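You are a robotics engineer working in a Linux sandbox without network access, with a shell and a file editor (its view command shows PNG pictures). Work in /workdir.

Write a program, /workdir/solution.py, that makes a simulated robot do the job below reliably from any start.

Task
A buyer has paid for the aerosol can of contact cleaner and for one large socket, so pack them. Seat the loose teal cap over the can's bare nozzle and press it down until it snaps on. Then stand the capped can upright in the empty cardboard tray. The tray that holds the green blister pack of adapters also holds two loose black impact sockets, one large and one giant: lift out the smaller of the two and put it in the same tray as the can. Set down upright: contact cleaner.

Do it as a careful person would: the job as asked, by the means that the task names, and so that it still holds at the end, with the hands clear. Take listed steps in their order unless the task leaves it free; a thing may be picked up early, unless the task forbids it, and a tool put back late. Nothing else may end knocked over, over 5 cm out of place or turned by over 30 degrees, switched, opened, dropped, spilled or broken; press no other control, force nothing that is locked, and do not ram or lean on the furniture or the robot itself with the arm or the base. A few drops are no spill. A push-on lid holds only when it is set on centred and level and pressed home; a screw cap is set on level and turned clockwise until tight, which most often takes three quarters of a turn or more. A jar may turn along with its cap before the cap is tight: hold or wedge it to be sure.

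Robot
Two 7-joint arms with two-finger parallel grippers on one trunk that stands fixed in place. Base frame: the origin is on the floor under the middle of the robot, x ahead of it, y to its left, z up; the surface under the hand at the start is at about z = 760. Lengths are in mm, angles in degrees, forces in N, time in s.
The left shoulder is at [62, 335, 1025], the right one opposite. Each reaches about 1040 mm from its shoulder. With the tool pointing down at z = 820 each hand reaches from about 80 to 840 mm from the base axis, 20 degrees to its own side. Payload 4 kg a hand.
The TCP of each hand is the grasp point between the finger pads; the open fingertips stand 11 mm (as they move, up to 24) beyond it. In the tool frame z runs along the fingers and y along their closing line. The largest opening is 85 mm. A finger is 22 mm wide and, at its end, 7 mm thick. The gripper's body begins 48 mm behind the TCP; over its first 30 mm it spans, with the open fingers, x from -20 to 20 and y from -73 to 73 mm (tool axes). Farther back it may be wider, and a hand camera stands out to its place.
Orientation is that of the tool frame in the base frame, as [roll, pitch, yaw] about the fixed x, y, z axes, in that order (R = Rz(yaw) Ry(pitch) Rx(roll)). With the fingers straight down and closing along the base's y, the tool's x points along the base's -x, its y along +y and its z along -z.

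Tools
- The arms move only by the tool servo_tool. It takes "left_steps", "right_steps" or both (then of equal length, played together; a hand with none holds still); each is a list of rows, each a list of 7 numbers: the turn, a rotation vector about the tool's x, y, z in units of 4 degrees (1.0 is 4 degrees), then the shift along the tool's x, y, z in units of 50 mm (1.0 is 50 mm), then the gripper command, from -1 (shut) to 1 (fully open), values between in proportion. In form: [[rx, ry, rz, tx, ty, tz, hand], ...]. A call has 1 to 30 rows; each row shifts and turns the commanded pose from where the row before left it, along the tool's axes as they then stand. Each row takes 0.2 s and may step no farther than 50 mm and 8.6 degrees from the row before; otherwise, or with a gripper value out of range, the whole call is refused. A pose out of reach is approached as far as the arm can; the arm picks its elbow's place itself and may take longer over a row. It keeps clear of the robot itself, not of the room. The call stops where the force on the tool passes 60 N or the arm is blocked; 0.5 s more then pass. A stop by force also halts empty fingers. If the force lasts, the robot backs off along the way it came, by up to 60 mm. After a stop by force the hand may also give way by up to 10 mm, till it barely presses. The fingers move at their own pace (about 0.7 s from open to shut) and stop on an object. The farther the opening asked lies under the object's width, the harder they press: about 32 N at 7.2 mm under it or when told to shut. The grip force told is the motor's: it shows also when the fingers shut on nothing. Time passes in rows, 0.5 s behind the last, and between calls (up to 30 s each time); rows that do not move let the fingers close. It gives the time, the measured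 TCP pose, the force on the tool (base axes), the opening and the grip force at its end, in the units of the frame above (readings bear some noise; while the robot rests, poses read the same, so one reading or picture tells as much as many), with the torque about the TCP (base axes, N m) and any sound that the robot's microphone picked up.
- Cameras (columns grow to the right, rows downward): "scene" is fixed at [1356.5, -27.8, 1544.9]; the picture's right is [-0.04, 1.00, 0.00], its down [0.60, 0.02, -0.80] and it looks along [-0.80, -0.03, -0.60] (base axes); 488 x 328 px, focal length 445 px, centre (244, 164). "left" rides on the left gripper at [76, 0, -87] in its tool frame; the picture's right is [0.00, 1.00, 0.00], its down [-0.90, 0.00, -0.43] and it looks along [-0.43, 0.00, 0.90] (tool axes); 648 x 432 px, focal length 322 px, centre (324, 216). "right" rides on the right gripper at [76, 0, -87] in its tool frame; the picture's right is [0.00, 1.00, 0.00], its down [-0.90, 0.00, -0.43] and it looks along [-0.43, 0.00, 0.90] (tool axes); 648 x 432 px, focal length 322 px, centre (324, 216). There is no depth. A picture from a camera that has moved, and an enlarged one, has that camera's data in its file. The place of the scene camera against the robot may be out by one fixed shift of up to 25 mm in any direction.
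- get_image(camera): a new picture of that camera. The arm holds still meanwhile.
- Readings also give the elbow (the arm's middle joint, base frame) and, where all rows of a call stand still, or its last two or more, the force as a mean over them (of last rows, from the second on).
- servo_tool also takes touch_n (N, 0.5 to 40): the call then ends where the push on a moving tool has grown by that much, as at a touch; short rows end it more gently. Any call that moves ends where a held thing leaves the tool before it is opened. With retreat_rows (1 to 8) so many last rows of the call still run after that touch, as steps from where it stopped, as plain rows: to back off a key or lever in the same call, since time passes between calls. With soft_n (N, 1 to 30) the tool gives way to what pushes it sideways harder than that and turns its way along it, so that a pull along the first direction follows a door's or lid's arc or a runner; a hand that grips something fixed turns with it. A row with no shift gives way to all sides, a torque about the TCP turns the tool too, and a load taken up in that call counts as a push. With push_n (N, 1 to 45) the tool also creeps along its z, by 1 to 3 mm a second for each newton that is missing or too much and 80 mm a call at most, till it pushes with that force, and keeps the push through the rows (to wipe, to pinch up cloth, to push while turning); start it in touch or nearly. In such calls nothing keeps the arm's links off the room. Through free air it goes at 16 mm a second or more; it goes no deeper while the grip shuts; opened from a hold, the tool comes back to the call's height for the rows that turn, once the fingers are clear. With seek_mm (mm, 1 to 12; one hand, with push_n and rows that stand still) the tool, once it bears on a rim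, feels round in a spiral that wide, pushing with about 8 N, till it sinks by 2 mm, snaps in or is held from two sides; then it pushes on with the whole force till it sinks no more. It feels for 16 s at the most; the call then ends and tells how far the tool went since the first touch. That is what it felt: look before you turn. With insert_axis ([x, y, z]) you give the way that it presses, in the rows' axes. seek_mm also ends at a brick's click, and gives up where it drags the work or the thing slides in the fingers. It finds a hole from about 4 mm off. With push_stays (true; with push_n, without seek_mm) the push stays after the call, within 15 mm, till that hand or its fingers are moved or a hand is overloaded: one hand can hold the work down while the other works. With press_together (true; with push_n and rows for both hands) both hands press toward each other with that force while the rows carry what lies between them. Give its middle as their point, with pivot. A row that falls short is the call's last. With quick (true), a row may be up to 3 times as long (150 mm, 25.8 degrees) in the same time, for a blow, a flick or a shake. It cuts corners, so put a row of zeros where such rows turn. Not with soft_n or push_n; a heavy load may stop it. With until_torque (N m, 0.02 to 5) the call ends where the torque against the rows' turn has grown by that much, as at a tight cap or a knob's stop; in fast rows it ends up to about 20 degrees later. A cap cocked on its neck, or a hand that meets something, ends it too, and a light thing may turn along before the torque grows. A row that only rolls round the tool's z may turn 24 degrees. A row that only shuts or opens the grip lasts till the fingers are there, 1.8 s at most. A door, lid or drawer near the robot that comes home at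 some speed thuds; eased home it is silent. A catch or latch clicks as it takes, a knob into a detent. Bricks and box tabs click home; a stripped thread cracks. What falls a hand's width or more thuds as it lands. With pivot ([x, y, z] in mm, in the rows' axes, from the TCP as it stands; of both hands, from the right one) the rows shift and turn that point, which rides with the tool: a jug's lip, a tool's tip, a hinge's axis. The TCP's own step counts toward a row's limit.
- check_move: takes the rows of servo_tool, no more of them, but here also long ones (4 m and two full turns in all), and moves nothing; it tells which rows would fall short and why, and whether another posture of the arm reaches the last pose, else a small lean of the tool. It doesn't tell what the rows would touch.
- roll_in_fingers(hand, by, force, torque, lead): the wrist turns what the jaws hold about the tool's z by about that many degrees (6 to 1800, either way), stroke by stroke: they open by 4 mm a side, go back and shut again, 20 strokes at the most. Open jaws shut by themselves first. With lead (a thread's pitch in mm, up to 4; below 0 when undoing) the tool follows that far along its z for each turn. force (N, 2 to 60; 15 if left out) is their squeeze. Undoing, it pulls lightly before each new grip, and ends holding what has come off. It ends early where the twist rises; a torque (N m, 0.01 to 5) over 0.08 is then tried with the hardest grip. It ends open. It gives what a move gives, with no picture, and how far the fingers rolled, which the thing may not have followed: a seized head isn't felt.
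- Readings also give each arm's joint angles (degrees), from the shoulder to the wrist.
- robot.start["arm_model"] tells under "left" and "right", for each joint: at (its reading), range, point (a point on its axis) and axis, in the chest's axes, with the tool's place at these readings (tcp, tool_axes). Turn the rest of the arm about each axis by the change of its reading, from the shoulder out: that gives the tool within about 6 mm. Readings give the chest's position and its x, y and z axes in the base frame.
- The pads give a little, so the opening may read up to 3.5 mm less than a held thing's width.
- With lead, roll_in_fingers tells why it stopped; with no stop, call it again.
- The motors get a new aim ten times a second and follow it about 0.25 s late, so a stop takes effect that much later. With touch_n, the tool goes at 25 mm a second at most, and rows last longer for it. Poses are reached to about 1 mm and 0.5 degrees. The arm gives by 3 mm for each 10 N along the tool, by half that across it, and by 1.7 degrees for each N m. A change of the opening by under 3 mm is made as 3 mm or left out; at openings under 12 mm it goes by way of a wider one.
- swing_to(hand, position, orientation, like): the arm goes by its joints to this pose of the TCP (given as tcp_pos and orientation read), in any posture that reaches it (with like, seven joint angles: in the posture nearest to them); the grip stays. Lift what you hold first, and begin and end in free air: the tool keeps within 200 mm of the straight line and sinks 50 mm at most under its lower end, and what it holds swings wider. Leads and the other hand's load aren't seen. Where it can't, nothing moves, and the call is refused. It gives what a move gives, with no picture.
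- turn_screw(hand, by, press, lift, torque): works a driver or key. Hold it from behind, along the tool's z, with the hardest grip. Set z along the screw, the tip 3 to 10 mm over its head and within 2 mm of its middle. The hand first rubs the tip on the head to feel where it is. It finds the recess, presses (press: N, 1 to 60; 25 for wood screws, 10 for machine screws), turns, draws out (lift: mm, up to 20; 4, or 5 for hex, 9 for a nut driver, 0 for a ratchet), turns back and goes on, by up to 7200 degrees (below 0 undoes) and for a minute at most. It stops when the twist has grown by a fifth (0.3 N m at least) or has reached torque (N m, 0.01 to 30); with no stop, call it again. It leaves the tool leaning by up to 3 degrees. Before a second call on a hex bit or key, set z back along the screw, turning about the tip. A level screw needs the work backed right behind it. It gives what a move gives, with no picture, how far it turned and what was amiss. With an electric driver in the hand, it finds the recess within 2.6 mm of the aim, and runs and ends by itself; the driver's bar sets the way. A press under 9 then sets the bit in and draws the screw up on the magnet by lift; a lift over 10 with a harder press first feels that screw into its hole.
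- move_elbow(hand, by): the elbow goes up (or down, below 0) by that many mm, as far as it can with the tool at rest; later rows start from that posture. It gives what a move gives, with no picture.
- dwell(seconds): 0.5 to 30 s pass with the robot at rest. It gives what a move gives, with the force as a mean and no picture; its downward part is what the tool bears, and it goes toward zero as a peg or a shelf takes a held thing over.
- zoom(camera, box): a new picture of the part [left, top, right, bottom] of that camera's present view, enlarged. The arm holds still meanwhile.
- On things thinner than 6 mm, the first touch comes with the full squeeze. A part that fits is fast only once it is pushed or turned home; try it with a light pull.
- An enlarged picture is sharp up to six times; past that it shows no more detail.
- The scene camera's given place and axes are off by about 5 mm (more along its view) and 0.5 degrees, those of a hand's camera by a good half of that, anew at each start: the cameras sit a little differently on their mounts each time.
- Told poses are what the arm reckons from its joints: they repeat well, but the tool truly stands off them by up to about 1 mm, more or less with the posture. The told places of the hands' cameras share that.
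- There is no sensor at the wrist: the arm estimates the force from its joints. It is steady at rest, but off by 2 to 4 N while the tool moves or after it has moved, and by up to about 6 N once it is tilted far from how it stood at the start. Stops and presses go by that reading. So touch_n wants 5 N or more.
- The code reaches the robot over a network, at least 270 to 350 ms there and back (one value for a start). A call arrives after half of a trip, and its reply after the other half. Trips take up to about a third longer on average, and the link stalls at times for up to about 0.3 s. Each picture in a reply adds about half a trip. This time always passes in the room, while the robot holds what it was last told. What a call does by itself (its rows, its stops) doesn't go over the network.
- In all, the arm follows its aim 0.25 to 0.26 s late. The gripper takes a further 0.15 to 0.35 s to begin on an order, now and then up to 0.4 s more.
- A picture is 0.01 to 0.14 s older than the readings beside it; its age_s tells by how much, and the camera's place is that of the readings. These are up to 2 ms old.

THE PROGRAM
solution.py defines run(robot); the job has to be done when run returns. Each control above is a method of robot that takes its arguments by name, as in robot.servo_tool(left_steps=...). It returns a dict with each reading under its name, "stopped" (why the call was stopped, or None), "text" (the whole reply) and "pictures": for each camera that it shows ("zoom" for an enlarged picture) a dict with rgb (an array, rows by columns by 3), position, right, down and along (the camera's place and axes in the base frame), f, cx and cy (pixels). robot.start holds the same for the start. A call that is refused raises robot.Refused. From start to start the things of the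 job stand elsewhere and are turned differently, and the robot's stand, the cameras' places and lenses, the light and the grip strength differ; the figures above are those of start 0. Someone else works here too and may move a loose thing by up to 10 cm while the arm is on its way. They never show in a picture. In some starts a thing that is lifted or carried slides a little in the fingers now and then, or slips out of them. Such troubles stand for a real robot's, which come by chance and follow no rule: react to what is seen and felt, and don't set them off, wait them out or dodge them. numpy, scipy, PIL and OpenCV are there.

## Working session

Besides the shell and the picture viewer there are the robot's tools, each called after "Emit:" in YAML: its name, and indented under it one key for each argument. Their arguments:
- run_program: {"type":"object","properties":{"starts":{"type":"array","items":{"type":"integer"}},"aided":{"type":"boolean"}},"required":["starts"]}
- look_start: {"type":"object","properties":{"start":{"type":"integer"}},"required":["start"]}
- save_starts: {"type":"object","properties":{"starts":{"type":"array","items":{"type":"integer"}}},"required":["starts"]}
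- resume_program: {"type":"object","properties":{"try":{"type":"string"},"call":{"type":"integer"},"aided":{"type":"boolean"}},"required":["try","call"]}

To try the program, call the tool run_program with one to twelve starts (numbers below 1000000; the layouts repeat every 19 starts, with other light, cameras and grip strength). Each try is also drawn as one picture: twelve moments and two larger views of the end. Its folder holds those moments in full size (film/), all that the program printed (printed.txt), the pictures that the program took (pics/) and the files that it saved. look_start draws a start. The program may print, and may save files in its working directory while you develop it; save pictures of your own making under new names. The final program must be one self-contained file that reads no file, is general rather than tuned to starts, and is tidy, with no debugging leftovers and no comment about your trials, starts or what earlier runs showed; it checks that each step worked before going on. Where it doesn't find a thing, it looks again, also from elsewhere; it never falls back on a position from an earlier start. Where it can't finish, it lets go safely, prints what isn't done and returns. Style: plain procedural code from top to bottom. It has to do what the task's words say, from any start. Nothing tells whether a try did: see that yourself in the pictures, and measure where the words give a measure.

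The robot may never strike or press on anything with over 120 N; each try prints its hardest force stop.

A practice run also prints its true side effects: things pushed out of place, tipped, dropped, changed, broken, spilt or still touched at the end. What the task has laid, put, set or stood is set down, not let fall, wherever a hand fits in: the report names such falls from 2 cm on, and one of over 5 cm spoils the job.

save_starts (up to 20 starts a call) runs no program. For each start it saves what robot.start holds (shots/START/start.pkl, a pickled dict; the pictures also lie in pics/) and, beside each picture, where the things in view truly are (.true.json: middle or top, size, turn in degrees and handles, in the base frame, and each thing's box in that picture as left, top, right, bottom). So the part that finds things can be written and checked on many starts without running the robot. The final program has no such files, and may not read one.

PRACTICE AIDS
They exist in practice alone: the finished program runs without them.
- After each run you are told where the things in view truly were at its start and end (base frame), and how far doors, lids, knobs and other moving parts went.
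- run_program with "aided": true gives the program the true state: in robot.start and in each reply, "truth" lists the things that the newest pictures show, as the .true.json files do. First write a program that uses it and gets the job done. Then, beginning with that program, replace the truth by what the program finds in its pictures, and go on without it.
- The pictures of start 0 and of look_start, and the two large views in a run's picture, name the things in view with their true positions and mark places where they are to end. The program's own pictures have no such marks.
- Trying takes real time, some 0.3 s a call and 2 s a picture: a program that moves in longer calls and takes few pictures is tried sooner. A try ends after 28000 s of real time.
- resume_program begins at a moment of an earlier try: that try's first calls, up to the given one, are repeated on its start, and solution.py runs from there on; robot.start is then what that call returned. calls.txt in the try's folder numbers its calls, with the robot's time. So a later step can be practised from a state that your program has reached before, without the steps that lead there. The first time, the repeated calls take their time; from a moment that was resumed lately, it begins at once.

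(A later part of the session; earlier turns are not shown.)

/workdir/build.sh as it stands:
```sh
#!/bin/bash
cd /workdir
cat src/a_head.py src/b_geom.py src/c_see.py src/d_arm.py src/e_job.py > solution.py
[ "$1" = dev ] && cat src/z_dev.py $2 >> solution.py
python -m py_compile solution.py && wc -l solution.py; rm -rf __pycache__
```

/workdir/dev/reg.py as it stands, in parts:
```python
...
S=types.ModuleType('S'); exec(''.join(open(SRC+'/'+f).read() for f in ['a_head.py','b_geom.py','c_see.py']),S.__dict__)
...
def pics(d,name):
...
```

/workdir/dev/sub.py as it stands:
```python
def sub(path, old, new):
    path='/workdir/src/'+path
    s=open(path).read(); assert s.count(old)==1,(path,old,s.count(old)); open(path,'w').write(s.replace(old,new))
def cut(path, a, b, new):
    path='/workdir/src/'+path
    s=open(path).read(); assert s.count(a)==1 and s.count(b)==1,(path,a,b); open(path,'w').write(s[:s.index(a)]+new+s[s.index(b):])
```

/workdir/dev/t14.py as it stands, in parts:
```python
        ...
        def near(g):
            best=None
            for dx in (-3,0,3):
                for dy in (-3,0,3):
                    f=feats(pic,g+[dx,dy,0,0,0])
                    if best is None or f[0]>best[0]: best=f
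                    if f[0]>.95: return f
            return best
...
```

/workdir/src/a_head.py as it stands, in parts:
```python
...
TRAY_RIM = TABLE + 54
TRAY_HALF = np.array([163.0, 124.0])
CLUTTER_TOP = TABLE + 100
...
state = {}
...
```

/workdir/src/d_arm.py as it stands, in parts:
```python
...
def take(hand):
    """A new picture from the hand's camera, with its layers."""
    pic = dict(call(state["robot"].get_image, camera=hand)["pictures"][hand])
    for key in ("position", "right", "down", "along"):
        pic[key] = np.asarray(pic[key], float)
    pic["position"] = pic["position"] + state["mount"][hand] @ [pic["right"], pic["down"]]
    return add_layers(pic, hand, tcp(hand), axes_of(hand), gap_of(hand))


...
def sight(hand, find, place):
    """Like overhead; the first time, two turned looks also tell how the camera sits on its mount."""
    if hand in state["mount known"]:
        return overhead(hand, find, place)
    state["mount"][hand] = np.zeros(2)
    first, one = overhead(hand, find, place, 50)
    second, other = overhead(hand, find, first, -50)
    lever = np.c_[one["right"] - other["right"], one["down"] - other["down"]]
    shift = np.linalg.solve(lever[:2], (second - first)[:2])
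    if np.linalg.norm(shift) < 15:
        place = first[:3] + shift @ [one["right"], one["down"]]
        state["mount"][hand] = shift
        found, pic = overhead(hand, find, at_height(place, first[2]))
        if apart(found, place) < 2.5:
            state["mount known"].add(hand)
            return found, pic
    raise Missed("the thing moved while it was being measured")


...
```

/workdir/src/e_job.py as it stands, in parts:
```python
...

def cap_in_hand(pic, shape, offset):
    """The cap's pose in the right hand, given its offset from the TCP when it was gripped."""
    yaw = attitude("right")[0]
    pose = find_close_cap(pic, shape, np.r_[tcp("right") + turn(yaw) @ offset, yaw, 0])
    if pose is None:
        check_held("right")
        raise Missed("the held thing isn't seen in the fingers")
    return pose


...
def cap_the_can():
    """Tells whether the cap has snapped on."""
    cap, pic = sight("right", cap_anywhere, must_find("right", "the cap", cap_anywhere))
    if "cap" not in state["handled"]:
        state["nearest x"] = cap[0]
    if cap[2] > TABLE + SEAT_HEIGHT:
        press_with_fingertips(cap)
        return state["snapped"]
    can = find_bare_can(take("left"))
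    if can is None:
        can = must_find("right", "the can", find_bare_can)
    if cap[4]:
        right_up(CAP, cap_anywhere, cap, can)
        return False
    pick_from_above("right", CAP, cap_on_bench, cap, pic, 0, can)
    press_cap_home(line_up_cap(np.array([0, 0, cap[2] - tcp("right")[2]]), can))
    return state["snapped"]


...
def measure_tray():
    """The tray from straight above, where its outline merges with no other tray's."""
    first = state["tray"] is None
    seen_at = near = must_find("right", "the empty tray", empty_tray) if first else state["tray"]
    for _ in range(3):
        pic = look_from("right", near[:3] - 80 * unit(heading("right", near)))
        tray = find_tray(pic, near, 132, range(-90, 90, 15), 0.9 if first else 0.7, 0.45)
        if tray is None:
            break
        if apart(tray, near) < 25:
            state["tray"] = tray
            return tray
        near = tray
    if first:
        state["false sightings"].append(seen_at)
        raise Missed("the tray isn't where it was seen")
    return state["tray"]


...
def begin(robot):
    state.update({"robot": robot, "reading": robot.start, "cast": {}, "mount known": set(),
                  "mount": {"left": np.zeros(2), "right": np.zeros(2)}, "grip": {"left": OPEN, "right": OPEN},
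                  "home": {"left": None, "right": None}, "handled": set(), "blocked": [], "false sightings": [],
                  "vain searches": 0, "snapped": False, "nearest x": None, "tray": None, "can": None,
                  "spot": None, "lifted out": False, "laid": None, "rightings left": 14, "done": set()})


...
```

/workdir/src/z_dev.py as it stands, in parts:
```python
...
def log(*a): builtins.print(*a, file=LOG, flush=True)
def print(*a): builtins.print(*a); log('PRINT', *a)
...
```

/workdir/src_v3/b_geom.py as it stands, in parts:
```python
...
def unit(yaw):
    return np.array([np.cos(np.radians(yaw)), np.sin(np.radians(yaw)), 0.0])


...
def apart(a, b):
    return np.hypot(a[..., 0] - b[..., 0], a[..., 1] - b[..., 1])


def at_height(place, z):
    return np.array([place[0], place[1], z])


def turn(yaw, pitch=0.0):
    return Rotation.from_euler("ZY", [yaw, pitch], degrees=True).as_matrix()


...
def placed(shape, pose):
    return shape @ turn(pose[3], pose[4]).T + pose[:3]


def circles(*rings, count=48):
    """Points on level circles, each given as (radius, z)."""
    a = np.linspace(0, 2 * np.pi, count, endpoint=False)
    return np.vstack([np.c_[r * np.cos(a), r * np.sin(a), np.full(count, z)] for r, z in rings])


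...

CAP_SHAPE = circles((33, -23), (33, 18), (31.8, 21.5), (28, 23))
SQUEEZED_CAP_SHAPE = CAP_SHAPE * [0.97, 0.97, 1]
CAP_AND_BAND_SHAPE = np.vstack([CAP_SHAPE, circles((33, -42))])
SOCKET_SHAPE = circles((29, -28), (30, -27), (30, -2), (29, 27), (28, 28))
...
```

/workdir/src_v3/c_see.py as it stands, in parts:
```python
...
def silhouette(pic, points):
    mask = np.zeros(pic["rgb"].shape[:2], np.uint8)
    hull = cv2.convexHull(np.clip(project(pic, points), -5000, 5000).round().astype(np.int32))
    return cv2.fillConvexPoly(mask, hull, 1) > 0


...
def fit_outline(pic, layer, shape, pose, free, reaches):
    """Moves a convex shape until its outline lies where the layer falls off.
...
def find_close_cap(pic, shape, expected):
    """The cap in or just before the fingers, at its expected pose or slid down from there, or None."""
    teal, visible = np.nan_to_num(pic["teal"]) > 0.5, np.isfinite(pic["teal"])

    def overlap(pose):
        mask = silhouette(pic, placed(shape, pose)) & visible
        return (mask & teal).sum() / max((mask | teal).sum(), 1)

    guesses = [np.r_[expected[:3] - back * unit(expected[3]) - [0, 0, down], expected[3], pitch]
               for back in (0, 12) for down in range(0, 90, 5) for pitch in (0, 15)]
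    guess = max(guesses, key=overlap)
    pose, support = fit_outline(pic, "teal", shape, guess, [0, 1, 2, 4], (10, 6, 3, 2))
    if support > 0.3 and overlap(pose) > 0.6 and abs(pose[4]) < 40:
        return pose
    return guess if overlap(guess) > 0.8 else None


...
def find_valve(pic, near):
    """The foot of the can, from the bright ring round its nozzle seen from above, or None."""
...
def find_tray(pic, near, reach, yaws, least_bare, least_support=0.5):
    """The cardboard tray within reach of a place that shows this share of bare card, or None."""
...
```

View /tmp/a.png

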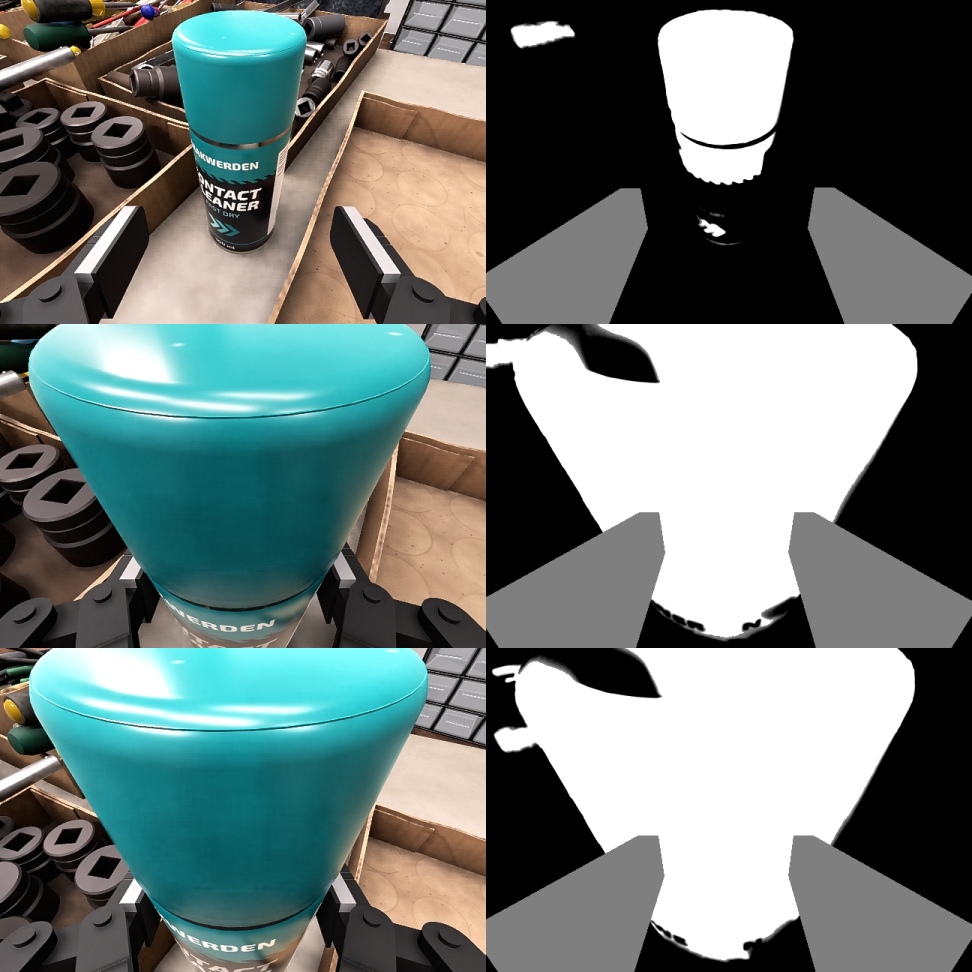

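```bash
cd /workdir && tail -1 runs/031_start504/log.txt; grep -h "^mount" runs/02[69]*/log.txt runs/03*/log.txt | tr -d '\n' | sed -e 's/array//g; s/mount/\n/g' | cut -c1-100; cat > dev/t21.py <<'EOF'
import sys,os; sys.path.insert(0,'dev')
os.environ.setdefault('MAXP','70')
from reg import *
for d in sys.argv[1:]:
    P=pics(d,'none'); print(d)
    for line in open(d+'/log.txt'):
        m=re.match(r'\s+find_close_cap (\[.*\]) -> (.*) [\d.]+s$',line)
        if not m: continue
        a=eval(m[1]); 
        if a[0] not in P: continue
        pic=P[a[0]]
        if pic['ax'][2,2]<-0.85: continue
        shape=S.CAP_AND_BAND_SHAPE; expected=np.array(a[2])
        teal, visible = np.nan_to_num(pic["teal"]) > 0.5, np.isfinite(pic["teal"])
        def overlap(pose):
            mask = S.silhouette(pic, S.placed(shape, pose)) & visible
            return (mask & teal).sum() / max((mask | teal).sum(), 1)
        guesses = [np.r_[expected[:3] - back * S.unit(expected[3]) - [0, 0, down], expected[3], pitch] for back in (0, 12) for down in range(0, 90, 5) for pitch in (0, 15)]
        guess = max(guesses, key=overlap)
        pose, support = S.fit_outline(pic, "teal", shape, guess, [0, 1, 2, 4], (10, 6, 3, 2))
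        tr=pic['T']['lid']['c']
        print(' ',a[0],'guess',np.round(S.turn(expected[3]).T@(guess[:3]-tr),0),guess[4],'ov %.2f'%overlap(guess),'fit',np.round(S.turn(expected[3]).T@(pose[:3]-tr),1),'p %.0f s %.2f ov %.2f'%(pose[4],support,overlap(pose)))
EOF
python dev/t21.py runs/031_start504 runs/031_start537 runs/030_start512 | head -60
```

```text
mount {'left': array([0., 0.]), 'right': array([ 1.10943556, -0.93708444])} clock 2096.5

 {'left': ([0., 0.]), 'right': ([-0.98680234, -0.62122872])} clock 221.3
 {'left': ([-2.030156  , -1.29638025]), 'right': ([ 1.12419084, -0.86454016])} clock 203.5
 {'left': ([0.33976639, 0.41543304]), 'right': ([-1.01682801, -0.7262773 ])} clock 229.3
 {'left': ([-2.80710155,  1.9939399 ]), 'right': ([-1.15438701, -1.69182216])} clock 214.6
 {'left': ([-2.11669063, -1.25035668]), 'right': ([-1.68805317, -5.90790168])} clock 213.9
 {'left': ([0.79860764, 1.23783639]), 'right': ([-0.46564961, -1.62551007])} clock 215.6
 {'left': ([ 1.44813605, -2.43939501]), 'right': ([ 0.85504964, -2.08586259])} clock 628.6
 {'left': ([-1.58858504,  1.17894462]), 'right': ([-1.63316418,  1.81298805])} clock 260.6
 {'left': ([ 3.07908593, -0.0842498 ]), 'right': ([-1.07004788, -0.54957998])} clock 219.8
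 {'left': ([ 1.73284576, -0.99178609]), 'right': ([0.61140984, 1.33531615])} clock 291.8
 {'left': ([-0.11886261,  0.54499444]), 'right': ([2.68333427, 0.76809412])} clock 215.8
 {'left': ([-4.02957379,  0.78991899]), 'right': ([-3.00390116,  2.42890358])} clock 201.4
 {'left': ([-0.44506064, -2.14649832]), 'right': ([2.08158847, 2.92194433])} clock 219.6
 {'left': ([1.93942605, 0.23472234]), 'right': ([0.29787215, 2.33763709])} clock 471.5
 {'left': ([2.69098908, 0.0305737 ]), 'right': ([-1.07371463, -0.53709835])} clock 317.1
 {'left': ([0., 0.]), 'right': ([ 1.11634062, -0.80811904])} clock 384.1
 {'left': ([-2.47062893, -2.8539591 ]), 'right': ([-0.36544993,  1.45022693])} clock 223.2
 {'left': ([ 3.02565689, -0.96507078]), 'right': ([-0.20832905, -2.87655049])} clock 244.7
 {'left': ([0., 0.]), 'right': ([0.44347574, 2.32729231])} clock 285.2
 {'left': ([0., 0.]), 'right': ([2.77804497, 0.89998974])} clock 193.6
 {'left': ([0., 0.]), 'right': ([ 1.10943556, -0.93708444])} clock 2096.5
 {'left': ([1.72962685, 0.27453488]), 'right': ([0.43600051, 2.45597372])} clock 306.9
 {'left': ([-1.42091495,  2.80872082]), 'right': ([2.83857285, 1.41524855])} clock 278.8
runs/031_start504
  pic20 guess [ 1. -1.  0.] 0.0 ov 0.74 fit [-3.5  0.5  7. ] p -2 s 0.82 ov 0.84
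  pic21 guess [ 1. -1.  0.] 0.0 ov 0.76 fit [-4.   0.8  2.4] p -2 s 0.31 ov 0.87
  pic28 guess [ 1. -1.  0.] 0.0 ov 0.74 fit [-3.3  0.4  7.1] p -2 s 0.81 ov 0.84
  pic29 guess [ 1. -1.  0.] 0.0 ov 0.75 fit [-4.2  0.6  2.8] p -2 s 0.28 ov 0.88
  pic35 guess [ 1. -1.  0.] 0.0 ov 0.75 fit [-2.3 -0.1  7.2] p -2 s 0.87 ov 0.84
  pic36 guess [ 1. -1.  0.] 0.0 ov 0.76 fit [-4.3  0.4  2.9] p -2 s 0.31 ov 0.88
  pic43 guess [ 0. -0.  0.] 0.0 ov 0.75 fit [-3.2  0.3  6.9] p -2 s 0.86 ov 0.84
  pic44 guess [ 1. -1.  0.] 0.0 ov 0.77 fit [-4.4  0.4 -0.3] p 0 s 0.28 ov 0.84
  pic49 guess [ 1. -0.  0.] 0.0 ov 0.75 fit [-2.3  0.1  6.9] p -2 s 0.87 ov 0.84
  pic50 guess [ 1. -0.  0.] 0.0 ov 0.78 fit [-4.5  0.9  1.7] p 1 s 0.31 ov 0.87
  pic52 guess [-0. -0.  0.] 0.0 ov 0.78 fit [-5.3  0.4  0.6] p 0 s 0.26 ov 0.86
  pic57 guess [ 1. -0.  0.] 0.0 ov 0.75 fit [-3.4  0.2  7.1] p -2 s 0.81 ov 0.84
  pic58 guess [ 1. -0.  0.] 0.0 ov 0.77 fit [-4.7  0.7  0.7] p 1 s 0.30 ov 0.86
  pic63 guess [ 1. -0.  0.] 0.0 ov 0.74 fit [-2.5  0.6  6.9] p -2 s 0.85 ov 0.84
  pic64 guess [ 1. -0.  0.] 0.0 ov 0.76 fit [-3.7  1.2  1.9] p -2 s 0.30 ov 0.86
  pic68 guess [2. 1. 0.] 0.0 ov 0.74 fit [-2.2  0.6  7.2] p -1 s 0.86 ov 0.83
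  pic69 guess [ 1. -1.  0.] 0.0 ov 0.77 fit [-4.7  1.  -1. ] p -0 s 0.29 ov 0.84
runs/031_start537
  pic17 guess [ 0. -0. -5.] 0.0 ov 0.74 fit [ 5.2 -0.1 -1.6] p -1 s 0.79 ov 0.74
  pic18 guess [-0.  1.  0.] 0.0 ov 0.86 fit [ 3.4 -0.8 -1. ] p -1 s 0.59 ov 0.90
  pic20 guess [ 0.  1. -0.] 0.0 ov 0.86 fit [ 3.8 -0.3 -1.4] p -1 s 0.62 ov 0.90
  pic22 guess [-0.  1. -0.] 0.0 ov 0.84 fit [ 2.8 -0.7 -1.5] p 1 s 0.52 ov 0.88
  pic24 guess [ 1.  1. -0.] 0.0 ov 0.85 fit [ 2.7 -0.2 -1.4] p 2 s 0.47 ov 0.89
  pic26 guess [-0.  2. -1.] 0.0 ov 0.86 fit [ 3.1  0.4 -0.5] p 2 s 0.44 ov 0.90
  pic28 guess [-1.  1. -0.] 0.0 ov 0.91 fit [ 3.   0.3 -0.4] p 0 s 0.53 ov 0.96
  pic30 guess [-0.  1. -0.] 0.0 ov 0.93 fit [ 2.9  0.5 -0.9] p 2 s 0.53 ov 0.98
  pic32 guess [-0.  2. -0.] 0.0 ov 0.92 fit [ 3.1 -0.1 -0. ] p 2 s 0.57 ov 0.98
  pic34 guess [-0.  1. -1.] 0.0 ov 0.92 fit [ 3.5  0.3 -1.4] p -2 s 0.62 ov 0.98
  pic35 guess [-1.  1.  1.] 0.0 ov 0.92 fit [ 3.2  0.4 -0.3] p -1 s 0.65 ov 0.98
runs/030_start512
  pic15 guess [0. 0. 0.] 0.0 ov 0.82 fit [4.8 1.  0.7] p -2 s 0.95 ov 0.88
  pic16 guess [0. 0. 0.] 0.0 ov 0.87 fit [2.  1.4 2.3] p -1 s 0.62 ov 0.93
  pic18 guess [0. 0. 1.] 0.0 ov 0.87 fit [2.  1.3 2.7] p -1 s 0.63 ov 0.91
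  pic20 guess [0. 0. 0.] 0.0 ov 0.85 fit [2.  1.4 3. ] p -1 s 0.61 ov 0.93
  pic22 guess [-0. -0.  1.] 0.0 ov 0.85 fit [1.5 1.7 2.9] p -1 s 0.61 ov 0.93
  pic24 guess [-0.  0.  0.] 0.0 ov 0.88 fit [1.7 1.4 3. ] p -1 s 0.63 ov 0.97
  pic26 guess [ 0. -0.  0.] 0.0 ov 0.90 fit [1.3 1.5 2.6] p -1 s 0.60 ov 0.98
  pic28 guess [-0.  0. -0.] 0.0 ov 0.89 fit [1.6 1.5 2.7] p -1 s 0.66 ov 0.99
```

```bash
cd /workdir && grep -n -m1 -B42 "came down on something" runs/031_start504/log.txt | sed -e 's/J \[[^]]*\]//' | tr -d , | cut -c1-135
```

```text
528-        truth can [ 705. -257.  904.] tilt 0 yaw -90.0
529-        truth lid [ 705. -257.  976.] tilt 0 yaw -77.0
530-   find_tray ['pic137' [707.7 -393.9 787.0 -90.2 0.0] 132 [-105.2 -90.2 -75.2] 0.6 0.6] -> None 0.2s
531-   find_close_cap ['pic138' 'arr' [705.8 -256.5 976.0 18.6 0.0]] -> [700.2 -257.8 984.0 18.6 -1.0] 0.1s
532-   side_yaw [[705.2 -449.8 913.3]] -> 4.9 0.0s
533-    t766.4 r [703.0 -302.5 912.8] [15.3 69.9] F [-2.7 0.0 -3.1] gap 65.6 38.1  el 1316  
534-        truth can [ 705. -302.  903.] tilt 0 yaw -93.0
535-        truth lid [ 705. -302.  975.] tilt 0 yaw -80.0
536-   find_tray ['pic139' [707.7 -393.9 787.0 -90.2 0.0] 132 [-105.2 -90.2 -75.2] 0.6 0.6] -> None 0.1s
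537-   find_close_cap ['pic140' 'arr' [705.5 -301.7 975.4 15.3 0.0]] -> [700.2 -302.3 983.6 15.3 -0.9] 0.1s
538-   side_yaw [[704.9 -450.3 913.1]] -> 4.8 0.0s
539-    t769.0 r [703.8 -346.9 913.9] [12.2 69.9] F [-2.2 1.0 -4.6] gap 65.6 38.1  el 1313  
540-        truth can [ 705. -347.  904.] tilt 0 yaw -97.0
541-        truth lid [ 706. -347.  976.] tilt 0 yaw -83.0
542-   find_tray ['pic141' [707.7 -393.9 787.0 -90.2 0.0] 132 [-105.2 -90.2 -75.2] 0.6 0.7] -> None 0.2s
543-   find_close_cap ['pic142' 'arr' [706.3 -346.3 976.5 12.2 0.0]] -> [701.0 -346.9 984.4 12.2 -0.8] 0.1s
544-   side_yaw [[704.8 -450.1 913.4]] -> 4.8 0.0s
545-    t771.6 r [703.1 -392.4 913.2] [8.7 70.4] F [-3.9 1.1 -3.1] gap 65.6 37.7  el 1309  
546-        truth can [ 705. -392.  903.] tilt 0 yaw -100.0
547-        truth lid [ 705. -392.  976.] tilt 0 yaw -87.0
548-   find_tray ['pic143' [707.7 -393.9 787.0 -90.2 0.0] 132 [-105.2 -90.2 -75.2] 0.6 0.7] -> None 0.1s
549-   find_close_cap ['pic144' 'arr' [705.7 -391.9 975.8 8.7 0.0]] -> [700.2 -392.3 984.0 8.7 -1.3] 0.1s
550-   side_yaw [[705.0 -450.2 913.1]] -> 4.8 0.0s
551-    t774.2 r [705.8 -437.1 913.3] [5.9 69.9] F [-2.3 0.0 -5.3] gap 65.6 37.4  el 1308  
552-        truth can [ 707. -437.  904.] tilt 0 yaw -103.0
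553-        truth lid [ 708. -437.  976.] tilt 0 yaw -90.0
554-   find_tray ['pic145' [707.7 -393.9 787.0 -90.2 0.0] 132 [-105.2 -90.2 -75.2] 0.6 0.7] -> None 0.1s
555-   find_close_cap ['pic146' 'arr' [708.4 -436.8 975.9 5.9 0.0]] -> [702.7 -436.9 983.7 5.9 -0.7] 0.0s
556-   side_yaw [[705.2 -450.4 913.5]] -> 4.8 0.0s
557-    t776.6 r [704.9 -450.5 913.8] [4.8 69.7] F [-1.0 0.4 -3.6] gap 65.6 37.9  el 1309  
558-        truth can [ 707. -450.  904.] tilt 0 yaw -104.0
559-        truth lid [ 707. -450.  976.] tilt 0 yaw -91.0
560-        truth can [ 706. -450.  904.] tilt 1 yaw -104.0
561-        truth lid [ 707. -450.  976.] tilt 1 yaw -91.0
562-   find_tray ['pic147' [707.7 -393.9 787.0 -90.2 0.0] 132 [-105.2 -90.2 -75.2] 0.6 0.7] -> None 0.1s
563-   find_close_cap ['pic148' 'arr' [707.5 -450.2 976.4 4.8 0.0]] -> [702.3 -449.6 983.8 4.8 -0.4] 0.1s
564-    t779.9 r [704.7 -450.6 905.5] [4.7 69.9] F [-0.9 0.3 -1.3] gap 65.6 38.0  el 1301  the force on the tool changed by as much as 
565-        truth can [ 706. -450.  896.] tilt 0 yaw -104.0
566-        truth lid [ 707. -450.  968.] tilt 0 yaw -91.0
567-    t781.4 r [704.6 -450.5 905.4] [4.8 69.9] F [-1.0 -0.5 -0.6] gap 65.6 37.7  el 1301  the force on the tool changed by as much as
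568-    t782.9 r [704.4 -449.7 905.1] [4.7 70.0] F [-1.9 0.5 -0.6] gap 65.6 37.8  el 1301  the force on the tool changed by as much as 
569-   find_close_cap ['pic149' 'arr' [707.0 -449.4 967.7 4.7 0.0]] -> [701.8 -448.5 975.4 4.7 -0.7] 0.1s
570:PRINT Trying again: the can came down on something
```

```bash
cd /workdir && grep -n "find_tray" runs/031_start504/log.txt | head -70 | tr -d , | cut -c1-150 | awk '!/-> None/ || NR<8' | head -24; grep -m3 "truth tray" runs/031_start504/log.txt
```

```text
57:   find_tray ['pic13' [750 -300] 300 range(-90 90 15) 0.9] -> None 0.6s
58:   find_tray ['pic14' [750 -300] 300 range(-90 90 15) 0.9] -> None 0.9s
60:   find_tray ['pic15' [750 -300] 300 range(-90 90 15) 0.9] -> [757.8 -358.0 787.0 -0.1 0.0] 0.9s
62:   find_tray ['pic16' [757.8 -358.0 787.0 -0.1 0.0] 132 range(-90 90 15) 0.9 0.5] -> [757.8 -356.5 787.0 0.1 0.0] 0.4s
86:   find_tray ['pic22' [757.8 -356.5 787.0 0.1 0.0] 132 range(-90 90 15) 0.7 0.5] -> [797.2 -393.8 787.0 89.8 0.0] 0.4s
88:   find_tray ['pic23' [797.2 -393.8 787.0 89.8 0.0] 132 range(-90 90 15) 0.7 0.5] -> [757.1 -364.3 787.0 0.1 0.0] 0.5s
90:   find_tray ['pic24' [757.1 -364.3 787.0 0.1 0.0] 132 range(-90 90 15) 0.7 0.5] -> [706.7 -394.3 787.0 -90.1 0.0] 0.5s
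114:   find_tray ['pic30' [757.8 -356.5 787.0 0.1 0.0] 132 range(-90 90 15) 0.7 0.5] -> [707.0 -394.4 787.0 -89.8 0.0] 0.6s
116:   find_tray ['pic31' [707.0 -394.4 787.0 -89.8 0.0] 132 range(-90 90 15) 0.7 0.5] -> [707.5 -393.8 787.0 -90.3 0.0] 0.4s
140:   find_tray ['pic37' [707.5 -393.8 787.0 -90.3 0.0] 132 range(-90 90 15) 0.7 0.5] -> [747.1 -364.0 787.0 -0.0 0.0] 0.7s
142:   find_tray ['pic38' [747.1 -364.0 787.0 -0.0 0.0] 132 range(-90 90 15) 0.7 0.5] -> [707.0 -393.7 787.0 -90.1 0.0] 0.6s
144:   find_tray ['pic39' [707.0 -393.7 787.0 -90.1 0.0] 132 range(-90 90 15) 0.7 0.5] -> [707.7 -394.0 787.0 -90.3 0.0] 0.7s
169:   find_tray ['pic45' [707.7 -394.0 787.0 -90.3 0.0] 132 range(-90 90 15) 0.7 0.5] -> [707.6 -393.9 787.0 -90.3 0.0] 0.3s
201:   find_tray ['pic53' [707.6 -393.9 787.0 -90.3 0.0] 132 range(-90 90 15) 0.7 0.5] -> [707.4 -394.2 787.0 -90.2 0.0] 0.6s
225:   find_tray ['pic59' [707.4 -394.2 787.0 -90.2 0.0] 132 range(-90 90 15) 0.7 0.5] -> [707.8 -394.0 787.0 -90.3 0.0] 0.5s
249:   find_tray ['pic65' [707.8 -394.0 787.0 -90.3 0.0] 132 range(-90 90 15) 0.7 0.5] -> [708.0 -393.9 787.0 -90.2 0.0] 0.6s
273:   find_tray ['pic70' [708.0 -393.9 787.0 -90.2 0.0] 132 range(-90 90 15) 0.7 0.5] -> [707.9 -393.9 787.0 -90.1 0.0] 0.4s
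305:   find_tray ['pic78' [707.9 -393.9 787.0 -90.1 0.0] 132 range(-90 90 15) 0.7 0.5] -> [707.5 -394.0 787.0 -90.3 0.0] 0.7s
334:   find_tray ['pic84' [707.5 -394.0 787.0 -90.3 0.0] 132 range(-90 90 15) 0.7 0.5] -> [707.5 -394.0 787.0 -90.3 0.0] 1.0s
358:   find_tray ['pic90' [707.5 -394.0 787.0 -90.3 0.0] 132 range(-90 90 15) 0.7 0.5] -> [747.1 -364.0 787.0 -0.1 0.0] 0.7s
360:   find_tray ['pic91' [747.1 -364.0 787.0 -0.1 0.0] 132 range(-90 90 15) 0.7 0.5] -> [707.0 -394.1 787.0 -90.0 0.0] 0.6s
362:   find_tray ['pic92' [707.0 -394.1 787.0 -90.0 0.0] 132 range(-90 90 15) 0.7 0.5] -> [747.0 -363.5 787.0 -0.0 0.0] 0.4s
386:   find_tray ['pic98' [707.5 -394.0 787.0 -90.3 0.0] 132 range(-90 90 15) 0.7 0.5] -> [707.7 -394.2 787.0 -90.2 0.0] 0.7s
408:   find_tray ['pic103' [707.7 -394.2 787.0 -90.2 0.0] 132 range(-90 90 15) 0.7 0.5] -> [707.8 -393.9 787.0 -90.3 0.0] 0.4s
        truth tray [ 750. -360.  764.] tilt None yaw -90.0
```

```bash
cd /workdir && cat > dev/t22.py <<'EOF'
import sys,os; sys.path.insert(0,'dev')
os.environ.setdefault('MAXP','24')
from reg import *
for d in sorted(glob.glob('runs/03[01]_*')):
    P=pics(d,'none'); out=[]
    for n,pic in P.items():
        if not glob.glob(d+'/p%03d_right.pkl'%int(n[3:])) or pic['along'][2]>-0.97 or 'tray' not in pic['T']: continue
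        t=np.r_[pic['T']['tray']['c'][:2],787,0,0]
        if abs(t[0]-pic['position'][0])<110 and pic['position'][2]>1150:
            p,s=S.fit_outline(pic,'card',S.TRAY_SHAPE,t,[0,1,2,3],(15,8,6))
            out.append('T%s d(%.0f %.0f) sc%.3f s%.2f'%(n[3:],*(p-t)[:2],(pic['position'][2]-814)/(pic['position'][2]-814-p[2]+787),s))
        if 'lid' in pic['T'] and pic['position'][2]<1180:
            t=np.r_[pic['T']['lid']['c'],0,0]
            if S.apart(t,pic['position'])<30:
                p,s=S.fit_outline(pic,'teal',S.CAP_SHAPE,t,[0,1,2],(15,6,3))
                if s>.6: out.append('C%s dz%.1f sc%.3f'%(n[3:],p[2]-t[2],(pic['position'][2]-t[2]-20)/(pic['position'][2]-p[2]-20)))
    print(d[5:],'f',pic['f'],' | '.join(out[2:7]))
EOF
python dev/t22.py; cat start0/pics/000_right.json
```

```text
030_start45 f 322.4 C5 dz-3.6 sc0.988 | T12 d(-1 -2) sc1.019 s1.00 | C14 dz-1.4 sc0.994 | T19 d(-1 -2) sc1.019 s1.00 | C21 dz-2.1 sc0.991
030_start504 f 322.4 C5 dz3.0 sc1.010 | T12 d(0 -0) sc1.038 s0.84 | T13 d(0 0) sc1.028 s0.93 | T16 d(0 -0) sc1.040 s0.87 | T17 d(-0 -1) sc1.039 s0.97
030_start508 f 322.4 C5 dz-5.2 sc0.983 | T11 d(-1 -0) sc1.015 s1.00 | C13 dz-5.0 sc0.978
030_start512 f 322.4 C5 dz-3.3 sc0.989 | T12 d(-1 -2) sc1.016 s0.98 | C14 dz-1.9 sc0.991
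030_start534 f 322.4 C5 dz-3.4 sc0.988 | T15 d(1 -1) sc1.025 s0.97
030_start537 f 322.4 C5 dz-6.8 sc0.977 | T11 d(1 1) sc1.004 s0.98 | C13 dz-5.0 sc0.978 | T18 d(1 1) sc1.006 s1.00 | C20 dz-4.9 sc0.978
031_start504 f 322.4 C5 dz2.9 sc1.010 | T12 d(1 2) sc1.037 s0.65 | C12 dz5.9 sc1.028 | T15 d(1 -0) sc1.041 s0.88 | T16 d(0 -0) sc1.039 s0.96
031_start534 f 322.4 C5 dz-3.7 sc0.988 | C11 dz-1.4 sc0.994 | T14 d(2 -1) sc1.025 s0.93 | T15 d(2 -1) sc1.025 s0.93 | C17 dz-1.7 sc0.992
031_start537 f 322.4 C5 dz-6.0 sc0.980 | C11 dz-4.8 sc0.979 | T14 d(1 1) sc1.005 s1.00 | C16 dz-4.9 sc0.978
{"position": [352.7, -334.4, 1163.9], "right": [0.0007, 1.0, -0.0009], "down": [0.9025, -0.0003, 0.4309], "along": [0.4309, -0.001, -0.9025], "f": 322.4, "cx": 324.0, "cy": 216.0, "age_s": 0.034}
```

```bash
cd /workdir && cat > dev/t23.py <<'EOF'
import sys,os; sys.path.insert(0,'dev')
os.environ.setdefault('MAXP','22')
from reg import *
def job(d):
    try: P=pics(d,'none')
    except Exception as e: return None
    c=None; e=None; tr=None
    for n,pic in P.items():
        if not glob.glob(d+'/p%03d_right.pkl'%int(n[3:])) or 'lid' not in pic['T']: continue
        t=np.r_[pic['T']['lid']['c'],0,0]
        if pic['along'][2]<-0.97 and S.apart(t,pic['position'])<12 and t[2]<790 and int(n[3:])>=5 and c is None:
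            p,s=S.fit_outline(pic,'teal',S.CAP_SHAPE,t,[0,1,2],(15,6,3)); c=p[2]-t[2]
        if abs(pic['along'][2]+0.71)<.03 and 100<S.apart(t,pic['position'])<170 and e is None and abs(t[2]-913)<2:
            p,s=S.fit_outline(pic,'teal',S.CAP_AND_BAND_SHAPE,t,[0,1,2],(10,6,3,2)); e=-(p-t)[:3]@pic['along']
    return d,c,e
seen={}
for d in sorted(glob.glob('runs/0[23]*_start*')): seen[d.split('start')[1]]=d
with Pool(2) as p: R=[r for r in p.map(job,list(seen.values())) if r and r[1] is not None and r[2] is not None]
a=np.array([r[1:] for r in R]); print(len(a),a.mean(0),a.std(0),np.corrcoef(a.T)[0,1],np.polyfit(a[:,0],a[:,1],1),(a[:,1]-a[:,0]).std())
print(np.round(a[np.argsort(a[:,0])],1).tolist())
EOF
python dev/t23.py
```

```text
35 [-4.99453347 -4.01440722] [2.97091422 4.03041349] 0.9678732286956572 [1.31304004 2.54361519] 1.375467716950739
[[-10.3, -11.4], [-9.7, -10.8], [-9.6, -8.8], [-9.2, -9.2], [-8.8, -8.8], [-8.2, -8.7], [-7.3, -4.6], [-7.1, -5.9], [-7.0, -8.1], [-6.8, -8.4], [-6.7, -6.3], [-6.2, -4.9], [-6.2, -4.8], [-6.1, -6.4], [-6.0, -4.6], [-5.2, -4.5], [-5.1, -4.9], [-5.0, -3.9], [-4.6, -3.1], [-4.5, -3.0], [-4.5, -3.6], [-4.3, -3.4], [-4.0, -1.1], [-4.0, -3.4], [-3.7, -1.1], [-3.6, -2.5], [-3.6, -1.9], [-3.3, -2.9], [-2.8, -3.9], [-2.4, -0.5], [-1.4, 0.1], [-1.2, 0.7], [-0.2, 3.5], [0.8, 3.3], [2.9, 7.4]]
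```

```bash
cd /workdir && cat > dev/t24.py <<'EOF'
import sys,os; sys.path.insert(0,'dev')
os.environ.setdefault('MAXP','22')
from reg import *
NEW=S.circles((32.5, -23), (32.5, 18), (31.3, 21.5), (27.5, 23))
def job(d):
    try: P=pics(d,'none')
    except Exception as e: return None
    c=None; out=None
    for n,pic in P.items():
        if not glob.glob(d+'/p%03d_right.pkl'%int(n[3:])) or 'lid' not in pic['T']: continue
        t=np.r_[pic['T']['lid']['c'],0,0]
        if pic['along'][2]<-0.97 and S.apart(t,pic['position'])<12 and t[2]<790 and int(n[3:])>=5 and c is None:
            p,s=S.fit_outline(pic,'teal',NEW,t,[0,1,2],(15,6,3)); c=p[2]-t[2]
        if c is not None and t[2]>960 and out is None and abs(pic['along'][2]+0.9)<.02:
            yaw=np.degrees(np.arctan2(-pic['down'][1],-pic['down'][0])); out=[c]
            for k,shape in ((0,S.SQUEEZED_CAP_SHAPE),(1,NEW*[.985,.985,1]),(1,NEW*[.97,.97,1]),(1,NEW)):
                q=dict(pic,position=pic['position']+k*c*pic['along'])
                cap=S.find_close_cap(q,shape,np.r_[t[:3],yaw,0]); v=S.find_valve(q,pic['T']['can']['c'])
                if cap is None or v is None: return None
                e=S.turn(yaw).T@((cap[:3]-t[:3])-S.at_height(v-pic['T']['can']['c'],0)); out+=[*e,cap[4]]
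    return out
seen={}
for d in sorted(glob.glob('runs/0[23]*_start*')): seen[d.split('start')[1]]=d
with Pool(2) as p: R=[r for r in p.map(job,list(seen.values())) if r]
a=np.array(R); np.set_printoptions(precision=1,suppress=True,linewidth=150); print(len(a)); print(a.mean(0)); print(a.std(0)); print(np.abs(a).max(0))
EOF
python dev/t24.py
```

```text
35
[-1.5 -0.9  0.5 -0.8  4.1 -0.7  0.4  0.6  4.3  0.2  0.4  1.7  4.2 -1.7  0.4 -0.4  4.3]
[3.2 1.2 0.5 3.7 2.3 1.2 0.5 1.2 2.4 0.9 0.5 1.1 2.2 1.1 0.5 1.2 2. ]
[ 7.7  2.8  1.4  8.5 12.   3.4  1.3  3.3 12.2  2.   1.4  4.2 11.5  4.4  1.3  3.3  9.8]
```

```bash
cd /workdir && cat > /tmp/ed.py <<'EOF'
import sys; sys.path.insert(0,'dev')
from sub import *
sub('a_head.py','[163.0, 124.0]','[165.5, 126.0]')
sub('b_geom.py','circles((33, -23), (33, 18), (31.8, 21.5), (28, 23))','circles((32.3, -23), (32.3, 18), (31.1, 21.5), (27.3, 23))')
sub('b_geom.py','[0.97, 0.97, 1]','[0.985, 0.985, 1]')
sub('b_geom.py','circles((33, -42))','circles((32.3, -42))')
sub('c_see.py','''for back in (0, 12) for down in range(0, 90, 5) for pitch in (0, 15)]''','''for back in (0, 6, 12) for down in range(-5, 90, 5) for pitch in (0, 15)]''')
sub('c_see.py','''    if support > 0.3 and overlap(pose) > 0.6 and abs(pose[4]) < 40:
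        return pose
    return guess if overlap(guess) > 0.8 else None''','''    if overlap(pose) > max(0.6, 0.9 - support) and abs(pose[4]) < 40:
        return pose
    return guess if overlap(guess) > 0.75 else None''')
sub('d_arm.py','''@ [pic["right"], pic["down"]]
    return add''','''@ [pic["right"], pic["down"], pic["along"]]
    return add''')
sub('d_arm.py','''    state["mount"][hand] = np.zeros(2)
''','''    state["mount"][hand] = np.zeros(3)
''')
sub('d_arm.py','''        state["mount"][hand] = shift
''','''        state["mount"][hand] = np.r_[shift, 0]
''')
sub('e_job.py','''{"left": np.zeros(2), "right": np.zeros(2)}''','''{"left": np.zeros(3), "right": np.zeros(3)}''')
sub('e_job.py','''        state["nearest x"] = cap[0]
''','''        state["nearest x"] = cap[0]
        gauge_camera(pic, cap)
''')
sub('e_job.py','''def cap_in_hand(''','''def gauge_camera(pic, cap):
    """The cap's apparent size tells how far the right camera sits along its view from its given place."""
    sized, _ = fit_outline(pic, "teal", CAP_SHAPE, cap, [0, 1, 2], (6, 3))
    state["mount"]["right"][2] += np.clip(sized[2] - cap[2], -10, 10)


def cap_in_hand(''')
sub('e_job.py','''        tray = find_tray(pic, near, 132, range(-90, 90, 15), 0.9 if first else 0.7, 0.45)
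''','''        tray = find_tray(pic, near, 132, near[3] + np.arange(-90 if first else -30, 45, 15), 0.9 if first else 0.7)
''')
EOF
python /tmp/ed.py && ./build.sh dev; sed -n '/^def measure_tray/,/^def place_for_can/p' src/e_job.py
```

```text
1368 solution.py
def measure_tray():
    """The tray from straight above, where its outline merges with no other tray's."""
    first = state["tray"] is None
    seen_at = near = must_find("right", "the empty tray", empty_tray) if first else state["tray"]
    for _ in range(3):
        pic = look_from("right", near[:3] - 80 * unit(heading("right", near)))
        tray = find_tray(pic, near, 132, near[3] + np.arange(-90 if first else -30, 45, 15), 0.9 if first else 0.7)
        if tray is None:
            break
        if apart(tray, near) < 25:
            state["tray"] = tray
            return tray
        near = tray
    if first:
        state["false sightings"].append(seen_at)
        raise Missed("the tray isn't where it was seen")
    return state["tray"]


def tray_now():
    """The tray as last measured, unless the watching left hand sees that it has been moved."""
    pic, last = take("left"), state["tray"]
    _, support = fit_outline(pic, "card", TRAY_SHAPE, last, [0, 1, 3], (8, 6))
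    if support < 0.55:
        tray = find_tray(pic, last, 132, last[3] + np.array([-15, 0, 15]), 0.55, max(0.55, support + 0.2))
        if tray is not None and apart(tray, last) > 20 and abs(tray[3] - last[3]) < 35:
            state["tray"] = tray
    return state["tray"]


def place_for_can(tray):
```

```bash
cd /workdir && cat > /tmp/ed.py <<'EOF'
import sys; sys.path.insert(0,'dev')
from sub import *
sub('e_job.py','''        tray = find_tray(pic, near, 132, near[3] + np.arange(-90 if first else -30, 45, 15), 0.9 if first else 0.7)
''','''        yaws = np.arange(-90, 90, 15) if first else near[3] + np.arange(-30, 31, 15)
        tray = find_tray(pic, near, 132, yaws, 0.9 if first else 0.7)
''')
EOF
python /tmp/ed.py && ./build.sh dev; cat dev/ev.sh
```

```text
1369 solution.py
#!/bin/bash
# events of runs: prints, stops and sounds
for d in "$@"; do echo "== $d"; grep -n "PRINT\|left the tool\|thud\|blocked\|Traceback\|passed\|^mount" $d/log.txt | sed -e 's/\.0\b//g' -e 's/, / /g' -e 's/J \[[^]]*\]//' -e 's/; the commanded pose is now the//' -e 's/  */ /g' | cut -c1-170; done
```

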